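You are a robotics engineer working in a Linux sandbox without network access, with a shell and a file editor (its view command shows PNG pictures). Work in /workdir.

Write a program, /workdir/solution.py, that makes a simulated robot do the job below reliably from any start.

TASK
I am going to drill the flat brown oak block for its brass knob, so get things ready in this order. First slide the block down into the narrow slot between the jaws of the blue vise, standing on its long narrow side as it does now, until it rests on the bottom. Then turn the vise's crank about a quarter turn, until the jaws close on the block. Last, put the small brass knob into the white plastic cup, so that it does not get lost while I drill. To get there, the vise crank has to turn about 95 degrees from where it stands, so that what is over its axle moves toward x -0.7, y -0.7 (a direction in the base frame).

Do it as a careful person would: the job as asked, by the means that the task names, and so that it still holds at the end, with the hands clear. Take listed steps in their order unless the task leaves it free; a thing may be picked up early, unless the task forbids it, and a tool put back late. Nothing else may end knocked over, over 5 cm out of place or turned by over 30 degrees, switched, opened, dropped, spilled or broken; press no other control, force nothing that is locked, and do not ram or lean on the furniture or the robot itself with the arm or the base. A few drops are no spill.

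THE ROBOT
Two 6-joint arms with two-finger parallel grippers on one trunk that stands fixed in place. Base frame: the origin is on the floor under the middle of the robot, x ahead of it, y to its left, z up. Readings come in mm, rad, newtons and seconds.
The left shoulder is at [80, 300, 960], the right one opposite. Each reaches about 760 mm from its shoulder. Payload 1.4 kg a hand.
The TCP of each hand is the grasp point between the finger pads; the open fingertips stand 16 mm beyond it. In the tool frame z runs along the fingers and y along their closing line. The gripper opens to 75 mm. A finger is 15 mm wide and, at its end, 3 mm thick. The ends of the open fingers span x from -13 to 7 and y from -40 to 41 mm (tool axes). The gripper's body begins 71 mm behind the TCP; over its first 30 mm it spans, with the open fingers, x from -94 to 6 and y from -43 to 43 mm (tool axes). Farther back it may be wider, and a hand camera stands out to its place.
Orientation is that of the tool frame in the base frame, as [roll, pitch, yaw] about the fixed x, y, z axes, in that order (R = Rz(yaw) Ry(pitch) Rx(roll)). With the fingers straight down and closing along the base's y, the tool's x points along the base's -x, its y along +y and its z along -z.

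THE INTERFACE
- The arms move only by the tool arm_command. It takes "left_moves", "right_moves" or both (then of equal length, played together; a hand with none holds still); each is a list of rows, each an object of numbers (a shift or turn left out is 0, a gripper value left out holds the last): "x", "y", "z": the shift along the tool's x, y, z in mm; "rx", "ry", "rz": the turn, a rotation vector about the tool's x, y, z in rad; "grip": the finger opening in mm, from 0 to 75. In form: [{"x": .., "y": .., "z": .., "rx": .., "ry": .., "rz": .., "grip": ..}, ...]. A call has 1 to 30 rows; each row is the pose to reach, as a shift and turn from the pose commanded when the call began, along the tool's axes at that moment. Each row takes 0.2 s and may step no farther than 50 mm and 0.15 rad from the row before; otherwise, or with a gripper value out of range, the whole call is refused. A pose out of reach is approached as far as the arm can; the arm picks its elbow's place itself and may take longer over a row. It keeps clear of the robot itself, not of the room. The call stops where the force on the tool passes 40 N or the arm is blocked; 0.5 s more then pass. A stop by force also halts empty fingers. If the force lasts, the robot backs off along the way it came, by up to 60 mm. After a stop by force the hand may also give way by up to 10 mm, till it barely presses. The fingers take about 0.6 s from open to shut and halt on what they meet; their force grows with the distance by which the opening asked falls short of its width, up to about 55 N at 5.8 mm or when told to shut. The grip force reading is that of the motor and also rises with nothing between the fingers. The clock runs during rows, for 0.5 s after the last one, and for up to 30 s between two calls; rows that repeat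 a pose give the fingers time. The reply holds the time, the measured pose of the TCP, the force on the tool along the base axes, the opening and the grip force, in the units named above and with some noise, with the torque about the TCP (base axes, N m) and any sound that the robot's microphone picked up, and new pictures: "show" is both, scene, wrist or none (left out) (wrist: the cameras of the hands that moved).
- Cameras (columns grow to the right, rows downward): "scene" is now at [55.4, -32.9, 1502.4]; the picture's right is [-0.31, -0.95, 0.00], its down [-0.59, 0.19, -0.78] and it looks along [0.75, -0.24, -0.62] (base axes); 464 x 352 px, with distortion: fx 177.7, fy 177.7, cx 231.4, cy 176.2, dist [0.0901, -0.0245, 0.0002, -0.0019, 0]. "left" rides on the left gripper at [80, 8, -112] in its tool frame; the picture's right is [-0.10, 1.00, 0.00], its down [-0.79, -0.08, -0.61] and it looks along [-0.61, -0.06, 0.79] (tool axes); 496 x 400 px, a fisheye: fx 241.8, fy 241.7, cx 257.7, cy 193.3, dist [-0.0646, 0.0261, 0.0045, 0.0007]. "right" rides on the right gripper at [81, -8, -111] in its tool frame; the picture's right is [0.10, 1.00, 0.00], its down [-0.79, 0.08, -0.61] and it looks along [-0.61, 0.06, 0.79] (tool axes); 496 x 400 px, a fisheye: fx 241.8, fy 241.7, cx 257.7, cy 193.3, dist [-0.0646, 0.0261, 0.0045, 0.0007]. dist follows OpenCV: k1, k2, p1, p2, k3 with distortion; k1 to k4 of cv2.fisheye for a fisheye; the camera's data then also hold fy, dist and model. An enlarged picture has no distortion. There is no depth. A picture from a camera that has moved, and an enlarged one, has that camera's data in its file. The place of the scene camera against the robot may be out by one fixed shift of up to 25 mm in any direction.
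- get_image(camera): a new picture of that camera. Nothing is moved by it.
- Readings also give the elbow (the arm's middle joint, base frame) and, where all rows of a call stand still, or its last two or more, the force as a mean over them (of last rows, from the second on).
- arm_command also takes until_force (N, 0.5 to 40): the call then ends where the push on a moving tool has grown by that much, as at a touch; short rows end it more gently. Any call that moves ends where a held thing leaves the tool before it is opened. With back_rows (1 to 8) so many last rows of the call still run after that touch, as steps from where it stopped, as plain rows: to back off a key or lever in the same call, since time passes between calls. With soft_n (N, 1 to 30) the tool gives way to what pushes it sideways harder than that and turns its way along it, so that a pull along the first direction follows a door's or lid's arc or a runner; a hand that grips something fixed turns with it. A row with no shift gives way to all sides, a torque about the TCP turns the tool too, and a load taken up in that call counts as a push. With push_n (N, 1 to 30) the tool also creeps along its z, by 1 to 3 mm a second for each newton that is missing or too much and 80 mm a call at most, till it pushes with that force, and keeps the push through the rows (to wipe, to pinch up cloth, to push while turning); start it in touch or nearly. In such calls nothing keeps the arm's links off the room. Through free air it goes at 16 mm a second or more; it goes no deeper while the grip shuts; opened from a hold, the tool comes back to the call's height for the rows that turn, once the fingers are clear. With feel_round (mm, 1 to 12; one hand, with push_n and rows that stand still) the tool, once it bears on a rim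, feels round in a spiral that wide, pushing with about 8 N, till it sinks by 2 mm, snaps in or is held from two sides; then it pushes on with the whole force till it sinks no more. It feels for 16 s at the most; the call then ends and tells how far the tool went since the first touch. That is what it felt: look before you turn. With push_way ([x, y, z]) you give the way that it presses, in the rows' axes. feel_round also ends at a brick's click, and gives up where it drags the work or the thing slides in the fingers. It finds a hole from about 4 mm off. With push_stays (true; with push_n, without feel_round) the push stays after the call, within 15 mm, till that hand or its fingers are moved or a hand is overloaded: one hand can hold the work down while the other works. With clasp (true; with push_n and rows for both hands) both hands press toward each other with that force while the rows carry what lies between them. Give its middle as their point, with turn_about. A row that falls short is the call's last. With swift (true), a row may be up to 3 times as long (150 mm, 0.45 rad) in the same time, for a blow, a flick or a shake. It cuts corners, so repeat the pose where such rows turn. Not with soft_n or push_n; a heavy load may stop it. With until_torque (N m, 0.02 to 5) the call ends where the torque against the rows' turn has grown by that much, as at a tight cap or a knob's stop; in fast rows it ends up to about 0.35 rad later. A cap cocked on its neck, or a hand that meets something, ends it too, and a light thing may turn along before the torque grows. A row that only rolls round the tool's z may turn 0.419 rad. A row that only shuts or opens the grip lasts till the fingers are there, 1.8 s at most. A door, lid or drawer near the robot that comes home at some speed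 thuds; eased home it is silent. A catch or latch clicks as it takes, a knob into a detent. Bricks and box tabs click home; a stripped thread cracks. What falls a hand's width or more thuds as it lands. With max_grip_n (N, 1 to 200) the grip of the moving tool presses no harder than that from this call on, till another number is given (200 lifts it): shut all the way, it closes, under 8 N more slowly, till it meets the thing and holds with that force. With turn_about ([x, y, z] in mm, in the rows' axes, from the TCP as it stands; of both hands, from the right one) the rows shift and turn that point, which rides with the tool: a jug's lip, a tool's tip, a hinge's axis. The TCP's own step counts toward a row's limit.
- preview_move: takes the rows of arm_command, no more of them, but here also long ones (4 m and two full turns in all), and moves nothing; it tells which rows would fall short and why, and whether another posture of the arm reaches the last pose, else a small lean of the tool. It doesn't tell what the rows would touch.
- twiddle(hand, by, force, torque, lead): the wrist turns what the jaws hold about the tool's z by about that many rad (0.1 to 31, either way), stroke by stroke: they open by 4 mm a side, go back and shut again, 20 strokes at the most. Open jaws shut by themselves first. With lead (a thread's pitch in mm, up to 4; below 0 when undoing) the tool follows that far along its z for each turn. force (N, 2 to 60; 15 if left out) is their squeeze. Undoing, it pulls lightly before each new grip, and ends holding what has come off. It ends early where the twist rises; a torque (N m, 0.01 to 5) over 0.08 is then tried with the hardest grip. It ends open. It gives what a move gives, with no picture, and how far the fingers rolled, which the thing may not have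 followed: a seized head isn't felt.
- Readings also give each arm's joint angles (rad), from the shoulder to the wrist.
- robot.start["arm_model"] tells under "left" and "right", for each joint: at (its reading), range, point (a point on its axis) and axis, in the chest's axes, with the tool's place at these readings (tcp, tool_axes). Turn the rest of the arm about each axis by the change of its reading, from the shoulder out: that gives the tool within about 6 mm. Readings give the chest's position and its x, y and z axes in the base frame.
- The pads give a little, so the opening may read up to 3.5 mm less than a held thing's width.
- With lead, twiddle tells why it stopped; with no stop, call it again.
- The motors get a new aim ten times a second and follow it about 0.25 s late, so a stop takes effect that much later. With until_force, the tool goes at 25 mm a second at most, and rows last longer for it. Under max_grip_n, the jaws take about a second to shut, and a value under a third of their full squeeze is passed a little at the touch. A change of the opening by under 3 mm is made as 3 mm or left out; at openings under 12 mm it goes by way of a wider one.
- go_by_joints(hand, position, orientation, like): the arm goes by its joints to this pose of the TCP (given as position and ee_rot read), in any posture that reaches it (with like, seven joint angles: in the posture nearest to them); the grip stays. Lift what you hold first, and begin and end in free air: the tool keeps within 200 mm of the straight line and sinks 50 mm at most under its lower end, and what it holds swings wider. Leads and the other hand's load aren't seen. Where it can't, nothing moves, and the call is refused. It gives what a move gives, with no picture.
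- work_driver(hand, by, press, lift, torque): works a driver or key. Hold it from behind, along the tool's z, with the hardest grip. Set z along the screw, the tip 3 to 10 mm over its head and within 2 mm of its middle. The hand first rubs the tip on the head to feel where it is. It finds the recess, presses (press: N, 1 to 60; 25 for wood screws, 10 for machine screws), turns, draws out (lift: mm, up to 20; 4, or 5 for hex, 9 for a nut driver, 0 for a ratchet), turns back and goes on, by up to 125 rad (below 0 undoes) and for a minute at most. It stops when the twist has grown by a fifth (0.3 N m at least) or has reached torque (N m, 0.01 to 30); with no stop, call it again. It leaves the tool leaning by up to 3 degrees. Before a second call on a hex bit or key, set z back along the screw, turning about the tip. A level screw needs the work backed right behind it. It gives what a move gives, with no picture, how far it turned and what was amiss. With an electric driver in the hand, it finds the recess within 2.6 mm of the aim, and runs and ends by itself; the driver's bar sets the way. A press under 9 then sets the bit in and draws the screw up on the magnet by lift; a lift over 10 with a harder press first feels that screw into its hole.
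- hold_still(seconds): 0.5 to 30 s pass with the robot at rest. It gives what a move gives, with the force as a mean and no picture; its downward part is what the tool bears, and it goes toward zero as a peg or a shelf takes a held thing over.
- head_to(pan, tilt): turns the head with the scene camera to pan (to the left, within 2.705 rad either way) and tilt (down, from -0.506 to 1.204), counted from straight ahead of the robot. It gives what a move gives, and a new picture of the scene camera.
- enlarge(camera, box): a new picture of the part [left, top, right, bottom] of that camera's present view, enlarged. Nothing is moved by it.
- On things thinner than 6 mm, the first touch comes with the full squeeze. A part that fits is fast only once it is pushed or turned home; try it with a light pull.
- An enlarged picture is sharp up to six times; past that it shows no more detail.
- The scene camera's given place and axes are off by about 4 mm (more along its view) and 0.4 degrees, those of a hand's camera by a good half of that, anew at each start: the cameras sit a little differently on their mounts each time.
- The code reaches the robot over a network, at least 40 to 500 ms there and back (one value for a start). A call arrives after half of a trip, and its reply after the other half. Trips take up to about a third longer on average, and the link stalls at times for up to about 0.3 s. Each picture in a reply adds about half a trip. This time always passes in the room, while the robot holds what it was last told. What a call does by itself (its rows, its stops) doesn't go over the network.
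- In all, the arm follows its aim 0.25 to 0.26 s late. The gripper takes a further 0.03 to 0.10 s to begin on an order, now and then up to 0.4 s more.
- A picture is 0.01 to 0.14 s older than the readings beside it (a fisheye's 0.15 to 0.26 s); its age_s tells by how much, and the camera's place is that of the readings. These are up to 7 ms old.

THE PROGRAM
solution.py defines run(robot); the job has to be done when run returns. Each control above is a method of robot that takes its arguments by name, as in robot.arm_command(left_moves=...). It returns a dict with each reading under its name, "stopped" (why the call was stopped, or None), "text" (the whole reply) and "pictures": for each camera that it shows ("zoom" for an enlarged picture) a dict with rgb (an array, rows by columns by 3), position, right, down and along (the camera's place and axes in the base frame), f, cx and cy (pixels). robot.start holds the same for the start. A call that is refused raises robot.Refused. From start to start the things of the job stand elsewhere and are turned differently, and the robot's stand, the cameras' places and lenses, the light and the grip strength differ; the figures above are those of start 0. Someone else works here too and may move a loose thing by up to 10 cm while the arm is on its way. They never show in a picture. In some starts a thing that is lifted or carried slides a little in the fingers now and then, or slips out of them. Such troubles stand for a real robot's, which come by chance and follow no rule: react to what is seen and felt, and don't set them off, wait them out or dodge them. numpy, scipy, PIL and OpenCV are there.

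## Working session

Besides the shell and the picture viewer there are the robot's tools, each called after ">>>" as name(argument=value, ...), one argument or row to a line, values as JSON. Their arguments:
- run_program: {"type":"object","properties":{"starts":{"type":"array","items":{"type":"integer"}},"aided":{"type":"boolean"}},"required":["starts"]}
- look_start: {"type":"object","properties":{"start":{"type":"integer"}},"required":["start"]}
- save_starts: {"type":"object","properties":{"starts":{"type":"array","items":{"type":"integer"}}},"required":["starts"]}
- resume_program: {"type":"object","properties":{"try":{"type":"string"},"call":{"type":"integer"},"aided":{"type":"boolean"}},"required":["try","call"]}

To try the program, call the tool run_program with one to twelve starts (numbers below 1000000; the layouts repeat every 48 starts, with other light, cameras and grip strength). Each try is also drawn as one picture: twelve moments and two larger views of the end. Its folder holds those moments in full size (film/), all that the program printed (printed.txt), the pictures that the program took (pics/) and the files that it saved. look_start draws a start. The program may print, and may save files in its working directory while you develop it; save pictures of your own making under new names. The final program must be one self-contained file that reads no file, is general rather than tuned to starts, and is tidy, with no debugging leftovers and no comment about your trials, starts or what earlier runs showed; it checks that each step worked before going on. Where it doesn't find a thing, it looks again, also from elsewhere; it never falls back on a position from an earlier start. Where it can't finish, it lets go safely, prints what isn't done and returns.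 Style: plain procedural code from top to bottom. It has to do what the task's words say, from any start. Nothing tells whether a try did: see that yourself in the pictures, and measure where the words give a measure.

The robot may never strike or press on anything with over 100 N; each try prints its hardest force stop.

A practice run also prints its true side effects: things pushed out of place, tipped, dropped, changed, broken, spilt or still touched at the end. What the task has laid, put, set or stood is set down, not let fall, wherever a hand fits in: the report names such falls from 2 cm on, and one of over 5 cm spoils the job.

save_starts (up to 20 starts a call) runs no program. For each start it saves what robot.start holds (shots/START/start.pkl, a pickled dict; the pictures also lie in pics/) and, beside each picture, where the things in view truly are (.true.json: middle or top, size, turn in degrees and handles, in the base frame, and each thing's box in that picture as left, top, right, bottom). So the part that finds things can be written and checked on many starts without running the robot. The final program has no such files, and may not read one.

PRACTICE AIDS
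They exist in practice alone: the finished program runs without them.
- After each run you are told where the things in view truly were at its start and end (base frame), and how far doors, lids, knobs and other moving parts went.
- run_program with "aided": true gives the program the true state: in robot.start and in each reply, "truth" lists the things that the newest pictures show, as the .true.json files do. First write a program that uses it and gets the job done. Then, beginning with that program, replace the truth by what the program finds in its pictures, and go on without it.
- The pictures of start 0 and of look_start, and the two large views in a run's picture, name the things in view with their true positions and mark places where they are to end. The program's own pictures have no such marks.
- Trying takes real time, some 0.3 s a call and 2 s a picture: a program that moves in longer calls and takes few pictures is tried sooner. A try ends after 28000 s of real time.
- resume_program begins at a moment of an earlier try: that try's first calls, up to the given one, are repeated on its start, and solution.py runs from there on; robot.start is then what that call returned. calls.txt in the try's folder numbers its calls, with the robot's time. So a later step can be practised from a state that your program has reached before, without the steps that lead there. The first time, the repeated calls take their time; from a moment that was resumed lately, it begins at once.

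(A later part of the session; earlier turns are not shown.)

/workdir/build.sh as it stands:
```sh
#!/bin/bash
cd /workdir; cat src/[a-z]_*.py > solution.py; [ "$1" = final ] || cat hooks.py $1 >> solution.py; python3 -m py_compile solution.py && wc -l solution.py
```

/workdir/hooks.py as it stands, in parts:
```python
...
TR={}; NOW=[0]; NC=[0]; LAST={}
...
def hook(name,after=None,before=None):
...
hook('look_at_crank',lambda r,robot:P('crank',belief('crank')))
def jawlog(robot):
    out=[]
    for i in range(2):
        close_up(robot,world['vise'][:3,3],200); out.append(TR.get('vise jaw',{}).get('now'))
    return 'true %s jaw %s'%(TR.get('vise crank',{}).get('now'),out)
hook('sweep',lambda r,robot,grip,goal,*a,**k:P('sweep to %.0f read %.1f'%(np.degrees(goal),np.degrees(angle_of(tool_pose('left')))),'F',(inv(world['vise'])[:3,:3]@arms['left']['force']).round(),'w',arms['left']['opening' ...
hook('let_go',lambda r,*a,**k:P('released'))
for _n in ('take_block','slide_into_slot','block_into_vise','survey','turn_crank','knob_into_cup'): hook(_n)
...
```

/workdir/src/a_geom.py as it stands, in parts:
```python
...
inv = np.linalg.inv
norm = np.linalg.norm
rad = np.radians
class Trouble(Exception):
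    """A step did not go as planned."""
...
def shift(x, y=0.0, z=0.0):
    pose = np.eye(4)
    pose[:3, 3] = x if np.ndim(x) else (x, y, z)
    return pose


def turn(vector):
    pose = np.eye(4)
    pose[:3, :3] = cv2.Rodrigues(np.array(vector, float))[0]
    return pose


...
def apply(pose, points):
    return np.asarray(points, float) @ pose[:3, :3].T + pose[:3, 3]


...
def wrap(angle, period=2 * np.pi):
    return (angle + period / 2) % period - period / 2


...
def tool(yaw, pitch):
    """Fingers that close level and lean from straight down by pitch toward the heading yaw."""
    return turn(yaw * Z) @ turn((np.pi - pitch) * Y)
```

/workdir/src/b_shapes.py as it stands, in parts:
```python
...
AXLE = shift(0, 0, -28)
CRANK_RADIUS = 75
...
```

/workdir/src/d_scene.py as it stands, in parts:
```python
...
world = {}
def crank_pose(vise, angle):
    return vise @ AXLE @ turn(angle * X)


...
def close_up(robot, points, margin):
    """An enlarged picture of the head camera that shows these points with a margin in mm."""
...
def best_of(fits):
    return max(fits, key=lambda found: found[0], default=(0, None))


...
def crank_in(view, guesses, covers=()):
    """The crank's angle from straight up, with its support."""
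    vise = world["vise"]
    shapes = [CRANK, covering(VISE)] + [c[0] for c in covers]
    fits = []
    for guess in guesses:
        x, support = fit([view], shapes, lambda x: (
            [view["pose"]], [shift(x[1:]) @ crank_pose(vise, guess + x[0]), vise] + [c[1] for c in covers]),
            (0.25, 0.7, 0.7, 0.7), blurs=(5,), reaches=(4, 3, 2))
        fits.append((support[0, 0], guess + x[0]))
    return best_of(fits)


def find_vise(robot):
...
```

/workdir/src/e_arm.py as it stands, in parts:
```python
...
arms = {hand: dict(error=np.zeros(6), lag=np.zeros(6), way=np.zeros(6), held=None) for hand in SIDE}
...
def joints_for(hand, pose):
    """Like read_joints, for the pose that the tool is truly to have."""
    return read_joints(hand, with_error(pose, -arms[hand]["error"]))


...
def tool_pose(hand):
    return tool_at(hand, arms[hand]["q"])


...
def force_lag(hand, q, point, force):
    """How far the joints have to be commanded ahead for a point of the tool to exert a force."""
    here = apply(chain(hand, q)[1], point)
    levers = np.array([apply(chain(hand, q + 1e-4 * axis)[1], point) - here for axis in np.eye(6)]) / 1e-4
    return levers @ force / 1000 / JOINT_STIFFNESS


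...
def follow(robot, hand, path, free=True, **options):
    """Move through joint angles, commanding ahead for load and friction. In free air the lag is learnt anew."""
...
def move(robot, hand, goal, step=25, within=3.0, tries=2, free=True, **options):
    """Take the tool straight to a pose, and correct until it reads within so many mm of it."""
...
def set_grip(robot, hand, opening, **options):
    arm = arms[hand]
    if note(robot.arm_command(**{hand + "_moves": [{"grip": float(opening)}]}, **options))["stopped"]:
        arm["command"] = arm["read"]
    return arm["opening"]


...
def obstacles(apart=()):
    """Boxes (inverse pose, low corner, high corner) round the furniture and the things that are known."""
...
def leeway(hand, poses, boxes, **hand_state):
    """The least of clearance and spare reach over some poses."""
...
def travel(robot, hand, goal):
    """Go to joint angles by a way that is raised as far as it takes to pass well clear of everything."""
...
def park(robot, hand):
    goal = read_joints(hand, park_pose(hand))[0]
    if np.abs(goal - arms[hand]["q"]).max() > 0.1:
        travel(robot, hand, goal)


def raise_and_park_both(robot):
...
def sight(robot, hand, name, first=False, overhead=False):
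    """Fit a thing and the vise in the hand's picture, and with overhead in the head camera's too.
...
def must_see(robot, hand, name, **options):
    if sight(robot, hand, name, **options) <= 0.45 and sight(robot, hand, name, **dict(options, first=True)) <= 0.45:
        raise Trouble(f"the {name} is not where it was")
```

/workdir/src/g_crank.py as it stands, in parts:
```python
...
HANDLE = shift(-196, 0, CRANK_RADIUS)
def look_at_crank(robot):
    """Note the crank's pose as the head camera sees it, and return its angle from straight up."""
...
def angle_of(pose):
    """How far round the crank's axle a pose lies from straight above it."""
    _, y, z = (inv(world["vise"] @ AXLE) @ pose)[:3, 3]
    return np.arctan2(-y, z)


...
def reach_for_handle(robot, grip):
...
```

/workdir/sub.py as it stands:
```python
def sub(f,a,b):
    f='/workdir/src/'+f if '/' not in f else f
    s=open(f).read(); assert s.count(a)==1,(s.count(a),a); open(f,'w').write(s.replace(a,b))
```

>>> run_program(
  starts=[9,0,3,4],
  aided=true,
)

```text
start 9: the program ran to its end; ended at 317 s after 173 calls; force stops 6, the hardest at 144 N; side effects: none; picture: runs/022_start9/film.png
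truly, at the start (base frame, mm): oak block middle [630.0, -124.0, 917.0], turned 5.0 degrees; vise jaws top [731.0, 4.0, 958.0], turned -135.0 degrees; vise crank middle [625.0, 111.0, 960.0], turned to 0.0 degrees (shut 0.0, open 360.0); cabinet knob middle [566.0, -303.0, 893.0], turned 139.0 degrees; oil measuring cup middle [739.0, -220.0, 930.0], turned 46.0 degrees; drive sprocket middle [482.0, -409.0, 886.0], turned 45.0 degrees; drive sprocket middle [383.0, -508.0, 886.0], turned 45.0 degrees; rag cabinet top drawer middle [631.0, -349.0, 713.0], slid to -0.0 (shut 0.0, open 392.0); valve cover middle [532.0, -600.0, 902.0], turned 45.0 degrees; vise jaw middle [700.0, 36.0, 968.0], slid to 0.0 (shut 0.0, open 42.0)
truly, at the end (base frame, mm): oak block middle [630.0, -124.0, 917.0], turned 5.0 degrees; vise crank middle [625.0, 88.0, 905.0], turned to 147.7 degrees (shut 0.0, open 360.0); cabinet knob middle [566.0, -303.0, 893.0], turned 139.0 degrees; oil measuring cup middle [739.0, -220.0, 930.0], turned 46.0 degrees; vise jaw middle [711.0, 24.0, 968.0], slid to 16.5 (shut 0.0, open 42.0); drive sprocket middle [383.0, -508.0, 886.0], turned 45.0 degrees; drive sprocket middle [482.0, -409.0, 886.0], turned 45.0 degrees; valve cover middle [532.0, -600.0, 902.0], turned 45.0 degrees; sponge middle [887.0, -80.0, 896.0]; washer heat dial middle [-1.0, -748.0, 800.0], turned to -0.0 degrees (shut 0.0, open 80.0)
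truly, parts that move: vise crank turns from 0 (shut) to 360 (open) degrees: 0 at the start, 0 to 147.7 on the way, 147.7 at the end; rag cabinet top drawer slides from 0 (shut) to 392 (open) mm: -0 at the start, -0 to -0 on the way, -0 at the end; vise jaw slides from 0 (shut) to 42 (open) mm: 0 at the start, 0 to 16.5 on the way, 16.5 at the end; washer heat dial turns from 0 (shut) to 80 (open) degrees: -0 at the start, -0 to -0 on the way, -0 at the end
options)
    ~~~~^^^^^^^^^^^^^^^^^^^^^^^^^^^^^^^^^^
  File "solution.py", line 583, in send
    raise Trouble(stopped)
<run_path>.Trouble: stopped in row 10 (left hand): the force on the tool passed its limit at 40 N (the readings are from after the stop); the commanded pose is now the measured one

t 317 calls 173  53.8 c35 STOP stopped in row 10 (left hand): the force on the tool passed its limit at 73 N (the readings are from after the;  58.6 c37 STOP stopped in row 1 (left hand): the force on the tool passed its limit at 45 N (the readings are from after the ;  58.6 c37 TROUBLE in move stopped in row 1 (left hand): the force on the tool passed its limit at 45 N (th; 176.6 c99 STOP stopped in row 8 (left hand): the force on the tool passed its limit at 40 N (the readings are from after the ; 267.9 c152

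start 0: the program ran to its end; ended at 239 s after 140 calls; force stops 3, the hardest at 49 N; side effects: none; picture: runs/022_start0/film.png
truly, at the start (base frame, mm): oak block middle [625.0, -195.0, 917.0], turned -123.0 degrees; vise jaws top [731.0, -66.0, 958.0], turned -135.0 degrees; vise crank middle [625.0, 40.0, 960.0], turned to 0.0 degrees (shut 0.0, open 360.0); cabinet knob middle [595.0, -343.0, 893.0], turned 73.0 degrees; oil measuring cup middle [728.0, -378.0, 930.0], turned 27.0 degrees; drive sprocket middle [508.0, -454.0, 886.0], turned 45.0 degrees; drive sprocket middle [409.0, -553.0, 886.0], turned 45.0 degrees; rag cabinet top drawer middle [631.0, -419.0, 713.0], slid to -0.0 (shut 0.0, open 392.0); valve cover middle [557.0, -645.0, 902.0], turned 45.0 degrees; vise jaw middle [700.0, -35.0, 968.0], slid to 0.0 (shut 0.0, open 42.0)
truly, at the end (base frame, mm): oak block middle [625.0, -195.0, 917.0], turned -123.0 degrees; vise crank middle [615.0, 15.0, 913.0], turned to 124.1 degrees (shut 0.0, open 360.0); cabinet knob middle [595.0, -343.0, 893.0], turned 73.0 degrees; oil measuring cup middle [728.0, -378.0, 930.0], turned 27.0 degrees; vise jaw middle [707.0, -43.0, 968.0], slid to 10.8 (shut 0.0, open 42.0); drive sprocket middle [409.0, -553.0, 886.0], turned 45.0 degrees; drive sprocket middle [508.0, -454.0, 886.0], turned 45.0 degrees; sponge middle [887.0, -151.0, 896.0]; valve cover middle [557.0, -645.0, 902.0], turned 45.0 degrees; washer heat dial middle [-1.0, -819.0, 800.0], turned to -0.0 degrees (shut 0.0, open 80.0)
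truly, parts that move: vise crank turns from 0 (shut) to 360 (open) degrees: 0 at the start, -0.1 to 124.2 on the way, 124.1 at the end; rag cabinet top drawer slides from 0 (shut) to 392 (open) mm: -0 at the start, -0 to -0 on the way, -0 at the end; vise jaw slides from 0 (shut) to 42 (open) mm: 0 at the start, 0 to 10.8 on the way, 10.8 at the end; washer heat dial turns from 0 (shut) to 80 (open) degrees: -0 at the start, -0 to -0 on the way, -0 at the end
options)
    ~~~~^^^^^^^^^^^^^^^^^^^^^^^^^^^^^^^^^^
  File "solution.py", line 583, in send
    raise Trouble(stopped)
<run_path>.Trouble: stopped in row 29 (left hand): the force on the tool passed its limit at 49 N (the readings are from after the stop); the commanded pose is now the measured one

t 239 calls 140  47.9 c33 STOP stopped in row 30 (left hand): the arm was blocked (hand on something outside); the commanded pose is now the ; 202.1 c120 STOP stopped in row 1 (left hand): the force on the tool passed its limit at 40 N (the readings are from after the ; 204.1 c121 STOP stopped in row 6 (left hand): the force on the tool passed its limit at 40 N (the readings are from after the ; 239.0 c140 STOP stopped in row 29 (left hand): the force on the tool passed its limit at 49 N (the readings are from

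start 3: the program ran to its end; ended at 240 s after 125 calls; force stops 1, the hardest at 40 N; side effects: none; picture: runs/022_start3/film.png
truly, at the start (base frame, mm): oak block middle [623.0, -139.0, 917.0], turned 31.0 degrees; vise jaws top [696.0, -31.0, 958.0], turned -135.0 degrees; vise crank middle [589.0, 75.0, 960.0], turned to 0.0 degrees (shut 0.0, open 360.0); cabinet knob middle [487.0, -276.0, 893.0], turned -164.0 degrees; oil measuring cup middle [570.0, -327.0, 930.0], turned -152.0 degrees; drive sprocket middle [450.0, -441.0, 886.0], turned 45.0 degrees; drive sprocket middle [351.0, -540.0, 886.0], turned 45.0 degrees; rag cabinet top drawer middle [596.0, -384.0, 713.0], slid to -0.0 (shut 0.0, open 392.0); valve cover middle [500.0, -631.0, 902.0], turned 45.0 degrees; vise jaw middle [664.0, 0.0, 968.0], slid to 0.0 (shut 0.0, open 42.0)
truly, at the end (base frame, mm): oak block middle [623.0, -139.0, 917.0], turned 31.0 degrees; vise crank middle [580.0, 66.0, 903.0], turned to 153.0 degrees (shut 0.0, open 360.0); cabinet knob middle [487.0, -276.0, 893.0], turned -164.0 degrees; oil measuring cup middle [570.0, -327.0, 930.0], turned -152.0 degrees; vise jaw middle [664.0, 0.0, 968.0], slid to -0.0 (shut 0.0, open 42.0); drive sprocket middle [351.0, -540.0, 886.0], turned 45.0 degrees; drive sprocket middle [450.0, -441.0, 886.0], turned 45.0 degrees; valve cover middle [500.0, -631.0, 902.0], turned 45.0 degrees; sponge middle [852.0, -115.0, 896.0]; washer heat dial middle [-37.0, -784.0, 800.0], turned to -0.0 degrees (shut 0.0, open 80.0)
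truly, parts that move: vise crank turns from 0 (shut) to 360 (open) degrees: 0 at the start, 0 to 153 on the way, 153 at the end; rag cabinet top drawer slides from 0 (shut) to 392 (open) mm: -0 at the start, -0 to -0 on the way, -0 at the end; vise jaw slides from 0 (shut) to 42 (open) mm: 0 at the start, 0 to 17.5 on the way, -0 at the end; washer heat dial turns from 0 (shut) to 80 (open) degrees: -0 at the start, -0 to -0 on the way, -0 at the end
ank')
    ~~~~^^^^^^^^^^^^^^^^^^^^^^^^^^^^^^^^^^^^^^^^^^^^^^^^^^^^^^^^^^
  File "solution.py", line 1089, in f
    try: r=g(*a,**k)
           ~^^^^^^^^
  File "solution.py", line 605, in move
    raise Trouble("a pose is out of the arm's reach")
<run_path>.Trouble: a pose is out of the arm's reach

t 240 calls 125  75.6 c58 STOP stopped in row 1 (left hand): the force on the tool passed its limit at 40 N (the readings are from after the ; 239.6 c125 TROUBLE in move a pose is out of the arm's reach

start 4: the program ran to its end; ended at 235 s after 130 calls; force stops 1, the hardest at 40 N; side effects: none; picture: runs/022_start4/film.png
truly, at the start (base frame, mm): oak block middle [590.0, 99.0, 917.0], turned 167.0 degrees; vise jaws top [564.0, 270.0, 958.0], turned -90.0 degrees; vise crank middle [413.0, 270.0, 960.0], turned to 0.0 degrees (shut 0.0, open 360.0); cabinet knob middle [678.0, -190.0, 893.0], turned -132.0 degrees; oil measuring cup middle [662.0, -76.0, 930.0], turned -163.0 degrees; vise jaw middle [519.0, 270.0, 968.0], slid to 0.0 (shut 0.0, open 42.0); drive sprocket middle [680.0, -326.0, 886.0], turned 90.0 degrees; drive sprocket middle [680.0, -466.0, 886.0], turned 90.0 degrees
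truly, at the end (base frame, mm): oak block middle [590.0, 99.0, 917.0], turned 167.0 degrees; vise crank middle [416.0, 251.0, 907.0], turned to 141.4 degrees (shut 0.0, open 360.0); cabinet knob middle [678.0, -190.0, 893.0], turned -132.0 degrees; oil measuring cup middle [662.0, -76.0, 930.0], turned -163.0 degrees; vise jaw middle [522.0, 270.0, 968.0], slid to 2.9 (shut 0.0, open 42.0); sponge middle [734.0, 321.0, 896.0]
truly, parts that move: vise crank turns from 0 (shut) to 360 (open) degrees: 0 at the start, -0.1 to 141.4 on the way, 141.4 at the end; vise jaw slides from 0 (shut) to 42 (open) mm: 0 at the start, 0 to 15.7 on the way, 2.9 at the end
ank')
    ~~~~^^^^^^^^^^^^^^^^^^^^^^^^^^^^^^^^^^^^^^^^^^^^^^^^^^^^^^^^^^
  File "solution.py", line 1089, in f
    try: r=g(*a,**k)
           ~^^^^^^^^
  File "solution.py", line 605, in move
    raise Trouble("a pose is out of the arm's reach")
<run_path>.Trouble: a pose is out of the arm's reach

t 235 calls 130 164.9 c101 STOP stopped in row 1 (left hand): the force on the tool passed its limit at 40 N (the readings are from after the ; 234.6 c130 TROUBLE in move a pose is out of the arm's reach
```

```bash
cd /workdir; cat runs/022_*/res.txt | sort -s -k1,1
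```

```text
g20            w 20.3 26:0.2 51:0.6 74:1.1 97:1.3 F [4. 1. 5.] quiet | 96.8:1.3 96.8:1.3 96.8:1.3
g20            w 0.0 153:0.3 153:10.0 153:10.0 153:3.1 F [-0.  1.  2.] quiet CHATTER | 152.9:10.0 152.9:3.1 152.9:12.5 152.9:3.6
g20            w 49.0 141:15.7 141:13.5 141:-0.0 141:3.6 F [-1.  1.  1.] quiet CHATTER | 141.3:10.3 141.3:12.7 141.3:-0.0 141.4:0.0
g20            w 20.2 22:0.2 46:0.5 56:-0.0 F [12.  3. -5.] STOP  40 N  | 55.9:0.8 55.9:0.8 55.9:0.8
g20pull8       w 20.2 122:10.0 F [ 3.  0. -2.] STOP  40 N  CHATTER | 124.0:1.8 124.0:8.0 124.0:10.3 124.0:8.0
g20pull8       w 20.2 24:0.3 48:0.5 73:0.9 96:1.1 F [8. 0. 4.] quiet | 95.9:1.1 95.9:1.1 95.9:1.1
pull16         w 23.6 125:9.3 F [ 2.  0. -1.] STOP  61 N  CHATTER | 124.8:8.1 124.8:10.4 124.8:10.4 124.9:8.1
pull8          w 20.2 23:0.2 47:0.5 70:0.8 F [1. 0. 0.] STOP stoppe | 70.1:0.8 70.1:0.8 70.1:0.8
pull8          w 20.2 25:0.2 49:0.5 74:0.8 97:1.1 F [7. 1. 5.] quiet | 97.0:1.2 97.0:1.2 97.0:1.2
pull8          w 20.2 22:0.2 47:0.6 71:0.8 94:1.3 F [5. 0. 7.] quiet | 94.0:1.3 94.0:1.3 94.0:1.3
pull8          w 20.2 25:0.2 49:0.5 74:1.0 58:0.9 F [-25. -14.   6.] STOP  73 N  STOP2 CHATTER | 57.6:0.9 57.6:3.9 57.6:3.9 57.7:3.9
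push8          w 0.0 86:5.7 86:-0.0 86:5.7 88:6.1 F [0. 0. 3.] quiet CHATTER | 83.6:5.5 83.6:5.5 83.5:5.5 82.7:1.2
push8          w 52.4 110:8.4 110:8.4 110:7.2 114:8.9 F [-2.  1.  5.] quiet CHATTER | 118.0:9.6 118.1:0.2 118.4:9.6 119.5:10.2
push8          w 0.0 117:9.5 117:9.9 117:0.2 117:9.9 F [-0.  1.  4.] quiet CHATTER | 117.8:7.6 117.8:0.2 117.8:1.9 117.8:0.2
push8          w 0.0 80:-0.0 80:5.1 86:-0.0 86:-0.0 F [0. 1. 2.] quiet CHATTER | 82.5:5.4 82.5:-0.0 82.5:1.2 82.6:1.2
```

```bash
cd /workdir && cat > e21.py <<'E'

def _run(robot):
    raise_and_park_both(robot); find_vise(robot); look_at_crank(robot)
    axial={9:0,0:-8}[9 if world['vise'][1,3]>-30 else 0]
    g0=HANDLE@turn(rad(-35)*X)@tool(0,rad(75)); reach_for_handle(robot,g0)
    set_grip(robot,'left',0,max_grip_n=15)
    grip=inv(crank_pose(world['vise'],angle_of(tool_pose('left'))))@tool_pose('left')
    close_up(robot,world['vise'][:3,3],200)
    out=[]
    try:
      for a in list(np.arange(2,100,2))+list(np.arange(96,0,-2)):
        crank=crank_pose(world['vise'],rad(a)); q=joints_for('left',crank@grip)[0]; s=1 if len(out)<49 else -1
        follow(robot,'left',[q+force_lag('left',q,(0,0,0),min(1,a/8)*(-s*4*crank[:3,1]+axial*crank[:3,0]))],free=False)
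        if NOW[0]-TR['vise jaw']['t']>0.01: close_up(robot,world['vise'][:3,3],200)
        out.append('%.0f:%.0f'%(TR['vise crank']['now'],10*TR['vise jaw']['now']))
    except Trouble as e: out.append(str(e)[:70])
    open('res.txt','a').write('axial %d '%axial+' '.join(out)+'\n')
    set_grip(robot,'left',50)
E
./build.sh e21.py
```

```text
1137 solution.py
```

>>> run_program(
  starts=[9,0],
  aided=true,
)

```text
start 9: the program ran to its end; ended at 46 s after 41 calls; force stops 1, the hardest at 40 N; side effects: none; picture: runs/023_start9/film.png
truly, at the start (base frame, mm): oak block middle [630.0, -124.0, 917.0], turned 5.0 degrees; vise jaws top [731.0, 4.0, 958.0], turned -135.0 degrees; vise crank middle [625.0, 111.0, 960.0], turned to 0.0 degrees (shut 0.0, open 360.0); cabinet knob middle [566.0, -303.0, 893.0], turned 139.0 degrees; oil measuring cup middle [739.0, -220.0, 930.0], turned 46.0 degrees; drive sprocket middle [482.0, -409.0, 886.0], turned 45.0 degrees; drive sprocket middle [383.0, -508.0, 886.0], turned 45.0 degrees; rag cabinet top drawer middle [631.0, -349.0, 713.0], slid to -0.0 (shut 0.0, open 392.0); valve cover middle [532.0, -600.0, 902.0], turned 45.0 degrees; vise jaw middle [700.0, 36.0, 968.0], slid to 0.0 (shut 0.0, open 42.0)
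truly, at the end (base frame, mm): oak block middle [630.0, -124.0, 917.0], turned 5.0 degrees; vise crank middle [609.0, 95.0, 951.0], turned to 46.1 degrees (shut 0.0, open 360.0); cabinet knob middle [566.0, -303.0, 893.0], turned 139.0 degrees; oil measuring cup middle [739.0, -220.0, 930.0], turned 46.0 degrees; vise jaw middle [700.0, 36.0, 968.0], slid to -0.0 (shut 0.0, open 42.0); drive sprocket middle [383.0, -508.0, 886.0], turned 45.0 degrees; drive sprocket middle [482.0, -409.0, 886.0], turned 45.0 degrees; valve cover middle [532.0, -600.0, 902.0], turned 45.0 degrees; sponge middle [887.0, -80.0, 896.0]; washer heat dial middle [-1.0, -748.0, 800.0], turned to -0.0 degrees (shut 0.0, open 80.0)
truly, parts that move: vise crank turns from 0 (shut) to 360 (open) degrees: 0 at the start, -0.1 to 46.1 on the way, 46.1 at the end; rag cabinet top drawer slides from 0 (shut) to 392 (open) mm: -0 at the start, -0 to -0 on the way, -0 at the end; vise jaw slides from 0 (shut) to 42 (open) mm: 0 at the start, 0 to 1.8 on the way, -0 at the end; washer heat dial turns from 0 (shut) to 80 (open) degrees: -0 at the start, -0 to -0 on the way, -0 at the end
t 46 calls 41  45.0 c40 STOP stopped in row 1 (left hand): the force on the tool passed its limit at 40 N (the readings are from after the

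start 0: the program ran to its end; ended at 57 s after 57 calls; force stops 0; side effects: none; picture: runs/023_start0/film.png
truly, at the start (base frame, mm): oak block middle [625.0, -195.0, 917.0], turned -123.0 degrees; vise jaws top [731.0, -66.0, 958.0], turned -135.0 degrees; vise crank middle [625.0, 40.0, 960.0], turned to 0.0 degrees (shut 0.0, open 360.0); cabinet knob middle [595.0, -343.0, 893.0], turned 73.0 degrees; oil measuring cup middle [728.0, -378.0, 930.0], turned 27.0 degrees; drive sprocket middle [508.0, -454.0, 886.0], turned 45.0 degrees; drive sprocket middle [409.0, -553.0, 886.0], turned 45.0 degrees; rag cabinet top drawer middle [631.0, -419.0, 713.0], slid to -0.0 (shut 0.0, open 392.0); valve cover middle [557.0, -645.0, 902.0], turned 45.0 degrees; vise jaw middle [700.0, -35.0, 968.0], slid to 0.0 (shut 0.0, open 42.0)
truly, at the end (base frame, mm): oak block middle [625.0, -195.0, 917.0], turned -123.0 degrees; vise crank middle [608.0, 15.0, 933.0], turned to 84.7 degrees (shut 0.0, open 360.0); cabinet knob middle [595.0, -343.0, 893.0], turned 73.0 degrees; oil measuring cup middle [728.0, -378.0, 930.0], turned 27.0 degrees; vise jaw middle [704.0, -39.0, 968.0], slid to 5.6 (shut 0.0, open 42.0); drive sprocket middle [409.0, -553.0, 886.0], turned 45.0 degrees; drive sprocket middle [508.0, -454.0, 886.0], turned 45.0 degrees; valve cover middle [557.0, -645.0, 902.0], turned 45.0 degrees; sponge middle [887.0, -151.0, 896.0]; washer heat dial middle [-1.0, -819.0, 800.0], turned to -0.0 degrees (shut 0.0, open 80.0)
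truly, parts that move: vise crank turns from 0 (shut) to 360 (open) degrees: 0 at the start, 0 to 84.7 on the way, 84.7 at the end; rag cabinet top drawer slides from 0 (shut) to 392 (open) mm: -0 at the start, -0 to -0 on the way, -0 at the end; vise jaw slides from 0 (shut) to 42 (open) mm: 0 at the start, 0 to 5.6 on the way, 5.6 at the end; washer heat dial turns from 0 (shut) to 80 (open) degrees: -0 at the start, -0 to -0 on the way, -0 at the end
t 57 calls 57  55.4 c56 STOP stopped in row 1 (left hand): the held thing left the tool; the commanded pose is now the measured one
```

```bash
cd /workdir; cat runs/023_*/res.txt; tail -5 runs/023_start0/calls.txt | cut -c1-150
```

```text
axial -8 0:-0 2:-0 4:-0 6:-0 9:-0 12:-0 14:-0 17:0 20:3 23:3 27:2 28:2 31:4 35:3 37:6 39:6 42:6 43:6 46:6 48:6 50:6 52:6 54:6 56:10 58:9 60:9 64:30 68:8 stopped in row 1 (left hand): the held thing left the tool; the comman
axial 0 -0:0 1:-0 3:-0 5:-0 8:-0 10:-0 12:-0 14:-0 17:4 19:4 21:4 24:4 25:4 27:4 30:4 33:4 36:4 39:4 stopped in row 1 (left hand): the force on the tool passed its limit a
53 51.7 s arm_command
54 52.5 s arm_command
55 53.9 s arm_command
56 55.4 s arm_command
57 56.6 s arm_command
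```

```bash
cd /workdir && grep -h "STOP\|grip" runs/022_start9/log.txt | cut -c1-125 | head -24; cat > src/g_crank.py <<'E'

# ---------------------------------------------------------------- the crank

CRANK_TURN = rad(95)
HANDLE = shift(-196, 0, CRANK_RADIUS)


def look_at_crank(robot):
    """Note the crank's pose as the head camera sees it, and return its angle from straight up."""
    view = close_up(robot, apply(world["vise"], [(-190, -90, -110), (-190, 90, 60)]), 50)
    support, angle = crank_in(view, rad(np.arange(-180, 180, 30)))
    if support < 0.6:
        raise Trouble("the crank is not to be seen")
    world["crank"] = crank_pose(world["vise"], angle)
    return wrap(angle)


def angle_of(pose):
    """How far round the crank's axle a pose lies from straight above it."""
    _, y, z = (inv(world["vise"] @ AXLE) @ pose)[:3, 3]
    return np.arctan2(-y, z)


def crank_grip(start, end):
    """The left tool's pose on the crank, fingers along the handle, that the arm can keep through the turn."""
    boxes = obstacles(["crank"])
    grips = []
    for pitch, roll in itertools.product(rad((80, 75, 68, 60)), rad((-25, -35, -45))):
        grip = HANDLE @ turn(roll * X) @ tool(0, pitch) @ shift(5)
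        poses = [crank_pose(world["vise"], angle) @ grip for angle in np.linspace(start, end, 5)]
        poses += [poses[0] @ shift(0, 0, -60), poses[-1] @ shift(0, 0, -60)]
        fold = max(joints_for("left", pose)[0][2] for pose in poses)
        grips.append((min(leeway("left", poses, boxes, opening=50), 200 * (2.95 - fold), 20), grip))
    return best_of(grips)[1]


def reach_for_handle(robot, grip):
    set_grip(robot, "left", 60)
    travel(robot, "left", joints_for("left", world["crank"] @ grip @ shift(0, 0, -95))[0])
    must_see(robot, "left", "crank", first=True)
    move(robot, "left", world["crank"] @ grip @ shift(0, 0, -50))
    must_see(robot, "left", "crank")
    for _ in range(3):
        move(robot, "left", world["crank"] @ grip, step=12, within=1.2, tries=3)
        must_see(robot, "left", "crank")
        if norm((inv(world["crank"] @ grip) @ tool_pose("left"))[:3, 3]) < 2:
            break


def hand_angle(grip):
    return angle_of(tool_pose("left") @ inv(grip) @ HANDLE)


def lead_handle(robot, grip, goal, stride, drag, pull):
    """Lead the left hand slowly round the axle, leaning into the crank's drag and pulling a little along the handle."""
    aim = start = hand_angle(grip)
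    way = np.sign(goal - start)
    for _ in range(int(abs(goal - start) / stride) + 5):
        left = way * (goal - hand_angle(grip))
        if left < rad(2):
            return
        path = []
        for aim in aim + way * np.arange(rad(0.8), min(left, stride), rad(0.8)):
            crank = crank_pose(world["vise"], aim)
            q = joints_for("left", crank @ grip)[0]
            force = crank[:3, :3] @ (-pull, -way * drag, 0) * min(1, abs(aim - start) / rad(5))
            path.append(q + force_lag("left", q, (0, 0, 0), force))
        follow(robot, "left", path, free=False)


def turn_crank(robot, goal):
    start = look_at_crank(robot)
    grip = crank_grip(start, goal)
    reach_for_handle(robot, grip)
    lag = arms["left"]["lag"]
    try:
        set_grip(robot, "left", 0, max_grip_n=28)
        lead_handle(robot, grip, goal, rad(24), drag=4, pull=8)
        move(robot, "left", tool_pose("left"), tries=1, free=False)
    except Trouble:
        set_grip(robot, "left", 27)
        arms["left"]["lag"] = lag
        lead_handle(robot, grip, goal, rad(12), drag=1, pull=0)
    set_grip(robot, "left", 50)
    world["crank"] = crank_pose(world["vise"], hand_angle(grip))
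    move(robot, "left", shift(-70 * world["vise"][:3, 0]) @ tool_pose("left"), step=12, tries=1)
    park(robot, "left")
    look_at_crank(robot)
E
python3 - <<'E'
import sys; sys.path.insert(0,'/workdir')
from sub import sub
sub('d_scene.py',"""[shift(x[1:]) @ crank_pose(vise, guess + x[0]), vise] + [c[1] for c in covers]),
            (0.25, 0.7, 0.7, 0.7)""","""[crank_pose(vise @ shift(x[1:]), guess + x[0]), vise] + [c[1] for c in covers]),
            (0.25, 3, 0.7, 0.7)""")
s=open('/workdir/hooks.py').read(); i=s.index("def jawlog"); j=s.index("hook('let_go'")
open('/workdir/hooks.py','w').write(s[:i]+s[j:])
E
cat > e20.py <<'E'

def tr(robot):
    if NOW[0]-TR['vise jaw']['t']>0.01: close_up(robot,world['vise'][:3,3],200)
    return TR['vise crank']['now'],TR['vise jaw']['now']
def trial(robot,name,force=28,pull=8,pitch=75,roll=-35,x=5):
    g=HANDLE@turn(rad(roll)*X)@tool(0,rad(pitch))@shift(x)
    world['crank']=crank_pose(world['vise'],rad(tr(robot)[0]))
    for _ in range(2):
        move(robot,'left',world['crank']@g,step=12,within=1.5,tries=2); sight(robot,'left','crank')
    move(robot,'left',world['crank']@g,step=12,within=1.5,tries=2)
    close_up(robot,world['vise'][:3,3],200); a0=tr(robot)
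    lag=arms['left']['lag']; w=set_grip(robot,'left',0,max_grip_n=force); res='quiet'
    try:
        lead_handle(robot,g,rad(95),rad(24),4,pull); move(robot,'left',tool_pose('left'),tries=1,free=False)
        set_grip(robot,'left',27)
    except Trouble as e:
        res='STOP '+str(e).split('limit at')[-1].split('):')[-1][:12].strip()+' at %.0f:%.1f'%tr(robot); set_grip(robot,'left',27); arms['left']['lag']=lag
        try: lead_handle(robot,g,rad(95),rad(12),1,0)
        except Trouble as e: res+=' FORKSTOP '+str(e)[30:80]
    after=[tr(robot)]
    for _ in range(2): robot.hold_still(seconds=0.5); after.append(tr(robot))
    if max(a[1] for a in after)-min(a[1] for a in after)>0.15 or after[0][1]>2: res+=' CHATTER'
    res+=' read %.0f | %.0f %s'%(np.degrees(hand_angle(g)),after[-1][0],[a[1] for a in after])
    # back
    arms['left']['lag']=lag
    set_grip(robot,'left',25)
    for k in range(3):
        path=[]
        for a in np.arange(hand_angle(g),rad(-4),-rad(3)):
            c=crank_pose(world['vise'],a); q=joints_for('left',c@g@shift(5))[0]; path.append(q+force_lag('left',q,(0,0,0),c[:3,1]*(2+2*k)))
        try: follow(robot,'left',path,free=False)
        except Trouble: arms['left']['lag']=lag
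        if tr(robot)[0]<8: break
    open('res.txt','a').write('%-10s from %.0f w %.1f %s\n'%(name,a0[0],w,res))
    move(robot,'left',tool_pose('left'),tries=1,free=False); set_grip(robot,'left',55)
    return tr(robot)[0]<14
VARS=[('pull8',{}),('pull16',dict(pull=16)),('p85',dict(pitch=85,roll=-45)),('p62',dict(pitch=62)),('push12',dict(pull=-12))]*2
def _run(robot):
    raise_and_park_both(robot); find_vise(robot); look_at_crank(robot)
    g0=crank_grip(0,CRANK_TURN); reach_for_handle(robot,g0); close_up(robot,world['vise'][:3,3],200)
    for name,k in VARS:
        if not trial(robot,name,**k): print('no return',tr(robot)); break
    move(robot,'left',shift(-70*world['vise'][:3,0])@tool_pose('left'),tries=1)
E
./build.sh e20.py
```

```text
 10.7 c9 grip 60 -> 60.0
 29.9 c28 grip 0 -> 20.2
 53.8 c35 STOP stopped in row 10 (left hand): the force on the tool passed its limit at 73 N (the readings are from after the
 58.6 c37 STOP stopped in row 1 (left hand): the force on the tool passed its limit at 45 N (the readings are from after the 
 59.7 c38 grip 30 -> 30.3
 83.8 c51 grip 55 -> 55.3
 94.3 c59 grip 0 -> 0.0
126.4 c71 grip 30 -> 29.9
154.1 c85 grip 55 -> 55.1
164.3 c93 grip 0 -> 20.2
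176.6 c99 STOP stopped in row 8 (left hand): the force on the tool passed its limit at 40 N (the readings are from after the 
179.6 c102 grip 30 -> 30.3
192.4 c113 grip 55 -> 55.3
203.6 c120 grip 0 -> 20.2
238.5 c132 grip 30 -> 30.3
253.2 c143 grip 55 -> 55.3
267.9 c152 STOP stopped in row 1 (left hand): the force on the tool passed its limit at 144 N (the readings are from after th
267.9 c152 grip 0 -> 23.6
274.9 c153 STOP stopped in row 29 (left hand): the force on the tool passed its limit at 61 N (the readings are from after th
277.4 c156 grip 30 -> 30.3
307.3 c170 grip 55 -> 55.3
317.1 c173 STOP stopped in row 10 (left hand): the force on the tool passed its limit at 40 N (the readings are from after th
1165 solution.py
```

>>> run_program(
  starts=[9,0,10],
  aided=true,
)

```text
start 9: the program ran to its end; ended at 94 s after 46 calls; force stops 1, the hardest at 117 N; side effects: none; picture: runs/024_start9/film.png
truly, at the start (base frame, mm): oak block middle [630.0, -124.0, 917.0], turned 5.0 degrees; vise jaws top [731.0, 4.0, 958.0], turned -135.0 degrees; vise crank middle [625.0, 111.0, 960.0], turned to 0.0 degrees (shut 0.0, open 360.0); cabinet knob middle [566.0, -303.0, 893.0], turned 139.0 degrees; oil measuring cup middle [739.0, -220.0, 930.0], turned 46.0 degrees; drive sprocket middle [482.0, -409.0, 886.0], turned 45.0 degrees; drive sprocket middle [383.0, -508.0, 886.0], turned 45.0 degrees; rag cabinet top drawer middle [631.0, -349.0, 713.0], slid to -0.0 (shut 0.0, open 392.0); valve cover middle [532.0, -600.0, 902.0], turned 45.0 degrees; vise jaw middle [700.0, 36.0, 968.0], slid to 0.0 (shut 0.0, open 42.0)
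truly, at the end (base frame, mm): oak block middle [630.0, -124.0, 917.0], turned 5.0 degrees; vise crank middle [621.0, 105.0, 901.0], turned to 167.3 degrees (shut 0.0, open 360.0); cabinet knob middle [566.0, -303.0, 893.0], turned 139.0 degrees; oil measuring cup middle [739.0, -220.0, 930.0], turned 46.0 degrees; drive sprocket middle [383.0, -508.0, 886.0], turned 45.0 degrees; vise jaw middle [701.0, 35.0, 968.0], slid to 1.5 (shut 0.0, open 42.0); drive sprocket middle [482.0, -409.0, 886.0], turned 45.0 degrees; valve cover middle [532.0, -600.0, 902.0], turned 45.0 degrees; washer heat dial middle [-1.0, -748.0, 800.0], turned to -0.0 degrees (shut 0.0, open 80.0); sponge middle [887.0, -80.0, 896.0]
truly, parts that move: vise crank turns from 0 (shut) to 360 (open) degrees: 0 at the start, -0.1 to 167.3 on the way, 167.3 at the end; rag cabinet top drawer slides from 0 (shut) to 392 (open) mm: -0 at the start, -0 to -0 on the way, -0 at the end; vise jaw slides from 0 (shut) to 42 (open) mm: 0 at the start, 0 to 15.9 on the way, 1.5 at the end; washer heat dial turns from 0 (shut) to 80 (open) degrees: -0 at the start, -0 to -0 on the way, -0 at the end
no return (167.3, 4.2)
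t 94 calls 46  57.8 c32 STOP stopped in row 24 (left hand): the force on the tool passed its limit at 117 N (the readings are from after th

start 0: the program ran to its end; ended at 68 s after 39 calls; force stops 2, the hardest at 56 N; side effects: none; picture: runs/024_start0/film.png
truly, at the start (base frame, mm): oak block middle [625.0, -195.0, 917.0], turned -123.0 degrees; vise jaws top [731.0, -66.0, 958.0], turned -135.0 degrees; vise crank middle [625.0, 40.0, 960.0], turned to 0.0 degrees (shut 0.0, open 360.0); cabinet knob middle [595.0, -343.0, 893.0], turned 73.0 degrees; oil measuring cup middle [728.0, -378.0, 930.0], turned 27.0 degrees; drive sprocket middle [508.0, -454.0, 886.0], turned 45.0 degrees; drive sprocket middle [409.0, -553.0, 886.0], turned 45.0 degrees; rag cabinet top drawer middle [631.0, -419.0, 713.0], slid to -0.0 (shut 0.0, open 392.0); valve cover middle [557.0, -645.0, 902.0], turned 45.0 degrees; vise jaw middle [700.0, -35.0, 968.0], slid to 0.0 (shut 0.0, open 42.0)
truly, at the end (base frame, mm): oak block middle [625.0, -195.0, 917.0], turned -123.0 degrees; vise crank middle [605.0, 18.0, 932.0], turned to 86.4 degrees (shut 0.0, open 360.0); cabinet knob middle [595.0, -343.0, 893.0], turned 73.0 degrees; oil measuring cup middle [728.0, -378.0, 930.0], turned 27.0 degrees; vise jaw middle [701.0, -36.0, 968.0], slid to 1.3 (shut 0.0, open 42.0); drive sprocket middle [409.0, -553.0, 886.0], turned 45.0 degrees; drive sprocket middle [508.0, -454.0, 886.0], turned 45.0 degrees; valve cover middle [557.0, -645.0, 902.0], turned 45.0 degrees; sponge middle [887.0, -151.0, 896.0]; washer heat dial middle [-1.0, -819.0, 800.0], turned to -0.0 degrees (shut 0.0, open 80.0)
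truly, parts that move: vise crank turns from 0 (shut) to 360 (open) degrees: 0 at the start, 0 to 101.8 on the way, 86.4 at the end; rag cabinet top drawer slides from 0 (shut) to 392 (open) mm: -0 at the start, -0 to -0 on the way, -0 at the end; vise jaw slides from 0 (shut) to 42 (open) mm: 0 at the start, 0 to 7.7 on the way, 1.3 at the end; washer heat dial turns from 0 (shut) to 80 (open) degrees: -0 at the start, -0 to -0 on the way, -0 at the end
no return (86.4, 1.3)
t 68 calls 39  49.5 c29 STOP stopped in row 14 (left hand): the force on the tool passed its limit at 56 N (the readings are from after the;  50.1 c30 STOP stopped in row 1 (left hand): the force on the tool passed its limit at 47 N (the readings are from after the

start 10: the program ran to its end; ended at 66 s after 42 calls; force stops 0; side effects: none; picture: runs/024_start10/film.png
truly, at the start (base frame, mm): oak block middle [604.0, -157.0, 917.0], turned -156.0 degrees; vise jaws top [767.0, 40.0, 958.0], turned -135.0 degrees; vise crank middle [660.0, 146.0, 960.0], turned to 0.0 degrees (shut 0.0, open 360.0); cabinet knob middle [508.0, -267.0, 893.0], turned -23.0 degrees; oil measuring cup middle [663.0, -372.0, 930.0], turned -85.0 degrees; drive sprocket middle [436.0, -455.0, 886.0], turned 45.0 degrees; drive sprocket middle [337.0, -554.0, 886.0], turned 45.0 degrees; valve cover middle [486.0, -646.0, 902.0], turned 45.0 degrees; rag cabinet top drawer middle [667.0, -313.0, 713.0], slid to -0.0 (shut 0.0, open 392.0); vise jaw middle [735.0, 71.0, 968.0], slid to 0.0 (shut 0.0, open 42.0)
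truly, at the end (base frame, mm): oak block middle [604.0, -157.0, 917.0], turned -156.0 degrees; vise crank middle [640.0, 124.0, 929.0], turned to 92.1 degrees (shut 0.0, open 360.0); cabinet knob middle [508.0, -267.0, 893.0], turned -23.0 degrees; oil measuring cup middle [663.0, -372.0, 930.0], turned -85.0 degrees; drive sprocket middle [337.0, -554.0, 886.0], turned 45.0 degrees; vise jaw middle [736.0, 70.0, 968.0], slid to 1.2 (shut 0.0, open 42.0); drive sprocket middle [436.0, -455.0, 886.0], turned 45.0 degrees; valve cover middle [486.0, -646.0, 902.0], turned 45.0 degrees; washer heat dial middle [34.0, -713.0, 800.0], turned to -0.0 degrees (shut 0.0, open 80.0)
truly, parts that move: vise crank turns from 0 (shut) to 360 (open) degrees: 0 at the start, 0 to 94.8 on the way, 92.1 at the end; rag cabinet top drawer slides from 0 (shut) to 392 (open) mm: -0 at the start, -0 to -0 on the way, -0 at the end; vise jaw slides from 0 (shut) to 42 (open) mm: 0 at the start, 0 to 1.2 on the way, 1.2 at the end; washer heat dial turns from 0 (shut) to 80 (open) degrees: -0 at the start, -0 to -0 on the way, -0 at the end
no return (92.1, 1.2)
t 66 calls 42
```

```bash
cd /workdir; cat runs/024_*/res.txt | sort -s -k1,1
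```

```text
pull8      from 0 w 21.1 STOP 56 N (the r at 94:4.5 CHATTER read 99 | 101 [1.5, 7.7, 1.5]
pull8      from 0 w 21.2 quiet read 94 | 95 [1.2, 1.2, 1.2]
pull8      from 0 w 21.2 STOP 117 N (the at 100:0.7 CHATTER read 93 | 167 [4.2, 11.0, 4.1]
```

View /workdir/runs/024_start10/film.png

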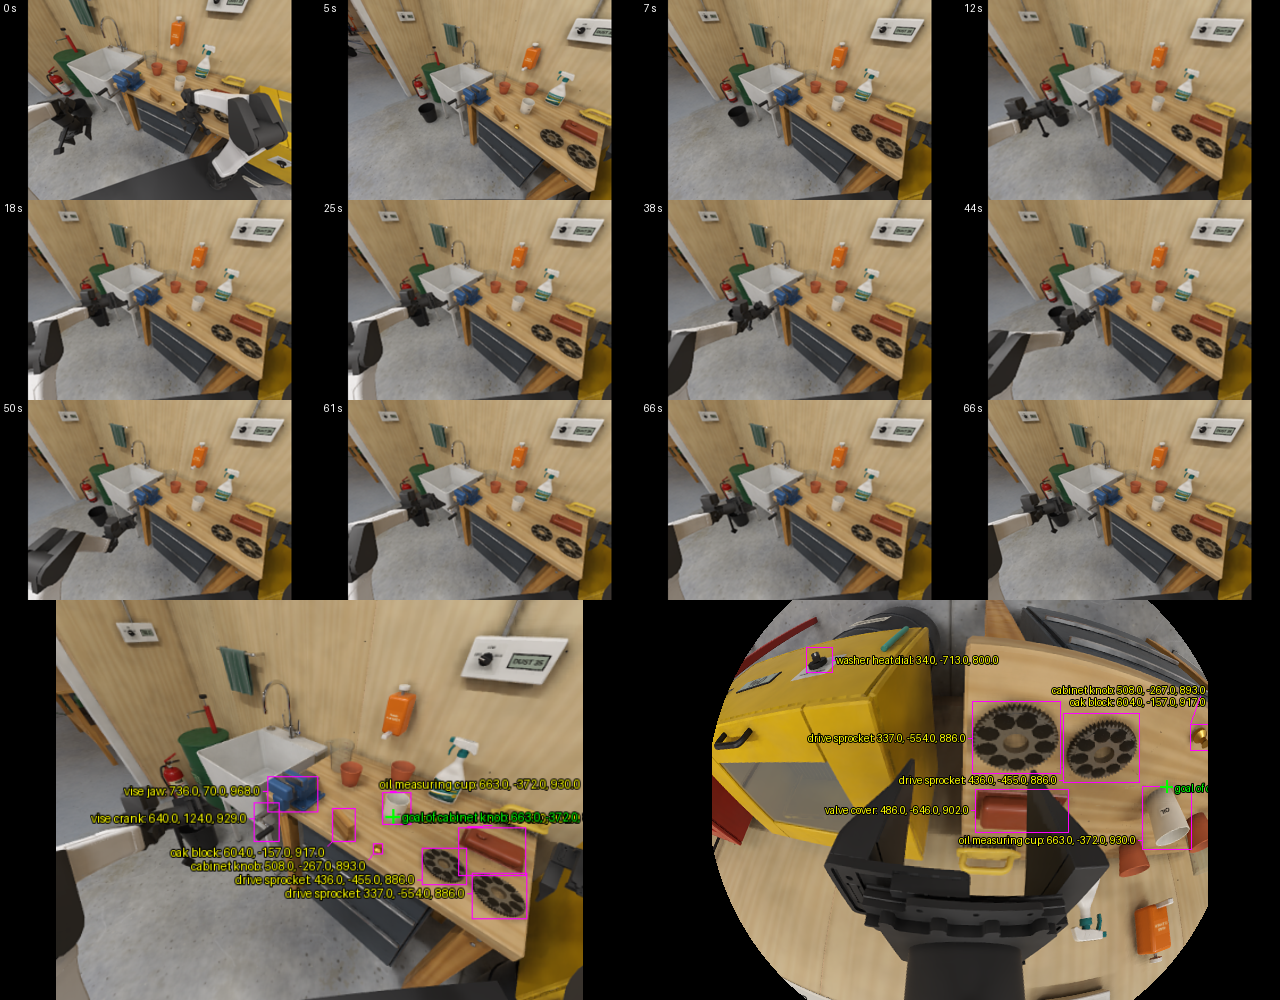

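```bash
cd /workdir && tail -12 runs/024_start10/log.txt | cut -c1-170; tail -12 runs/024_start9/log.txt | cut -c1-170; tail -14 runs/024_start9/calls.txt | tr '\n' ';'; ls runs/024_start10 runs/024_start10/pics | tr '\n' ' '
```

```text
 19.3 c21 sight crank sup 0.99 0.87 d [ 1.2 -0.1 -0.9] err [-9.4 19.1 12.3] [-1.4  1.3  0.6] angle 0.1 true 0.0 jaw 0.0
 20.9 c23   move [-197.   -3.   43.] miss [ 0.3  0.6 -2.1] 0.5 lag [ 1. -8. -6. -3.  1. -5.] F [ 2. -1. -1.]
 20.9 c24 sight crank sup 0.99 0.87 d [-0.  -1.1 -0.7] err [-9.4 18.  11.6] [-1.2  1.6  0.6] angle 0.2 true 0.0 jaw 0.0
 22.6 c26   move [-197.   -3.   43.] miss [1.4 0.2 2.7] 0.5 lag [ 1. -9. -7.  9. -1. -3.] F [ 3. -0. -0.]
 25.3 c28 grip 0 -> 21.2
 50.4 c33   move [-201.  -69.  -37.] miss [ 2.1 -2.8  1. ] 0.3 lag [ 1. -9. -7.  9. -1. -3.] F [ 2. -0.  0.]
 51.8 c34 grip 27 -> 27.4
 54.7 c37 grip 25 -> 24.3
 63.4 c40   move [-200.    9.   47.] miss [ 0.1 -0.   1.6] 0.2 lag [ 1. -9. -7.  9. -1. -3.] F [-5. -1. -2.]
 65.2 c41 grip 55 -> 55.3
 66.4 c42   move [-269.    9.   49.] miss [0.7 0.5 3.6] 0.4 lag [-1. -4.  4. -8. -8.  1.] F [8. 2. 0.]
 66.4 c42 end
 23.5 c21 sight crank sup 0.99 0.88 d [-0.6 -0.3 -2.3] err [20.5  8.8 -9. ] [0.4 5.9 0. ] angle 0.0 true 0.0 jaw 0.0
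 25.9 c23   move [-197.   -3.   43.] miss [-0.  -1.3 -1.2] 0.2 lag [-2. -8.  3. -6. -0. -3.] F [ 1.  0. -3.]
 25.9 c24 sight crank sup 0.99 0.88 d [0.  1.  0.3] err [20.5  9.8 -8.8] [0.6 5.7 0.2] angle -0.0 true 0.0 jaw 0.0
 28.3 c26   move [-197.   -3.   43.] miss [0.2 1.6 0.3] 0.6 lag [-3. -5.  7. -9. -4. -3.] F [2. 1. 1.]
 31.6 c28 grip 0 -> 21.2
 57.8 c32 STOP stopped in row 24 (left hand): the force on the tool passed its limit at 117 N (the readings are from after th
 59.9 c33 grip 27 -> 27.4
 82.2 c41 grip 25 -> 24.3
 91.7 c44   move [-192.   33.    4.] miss [  3.8  19.3 -41.2] 7.2 lag [-3. -5.  7. -9. -4. -3.] F [-8. -1.  1.]
 92.8 c45 grip 55 -> 55.3
 94.4 c46   move [-258.   52.  -37.] miss [ -4.   13.7 -38.7] 8.5 lag [   5. -100.   97. -100.  -69.   16.] F [ 8.  1. -2.]
 94.4 c46 end
33 59.9 s arm_command;34 64.7 s arm_command;35 68.4 s arm_command;36 72.2 s arm_command;37 76.0 s arm_command;38 78.8 s arm_command;39 80.0 s hold_still;40 81.2 s hold_still;41 82.2 s arm_command;42 89.0 s arm_command;43 90.7 s arm_command;44 91.7 s arm_command;45 92.8 s arm_command;46 94.4 s arm_command;runs/024_start10: calls.txt film film.png log.txt o011_crank0.png o014_crank0.png o017_crank0.png o021_crank0.png o024_crank0.png pics printed.txt res.txt solution.py  runs/024_start10/pics: 000_left.json 000_left.png 000_right.json 000_right.png 000_scene.json 000_scene.png 004_scene.json 004_scene.png 005_zoom.json 005_zoom.png 006_scene.json 006_scene.png 007_zoom.json 007_zoom.png 008_zoom.json 008_zoom.png 012_left.json 012_left.png 015_left.json 015_left.png 018_left.json 018_left.png 019_zoom.json 019_zoom.png 023_left.json 023_left.png 026_left.json 026_left.png 029_zoom.json 029_zoom.png 
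```

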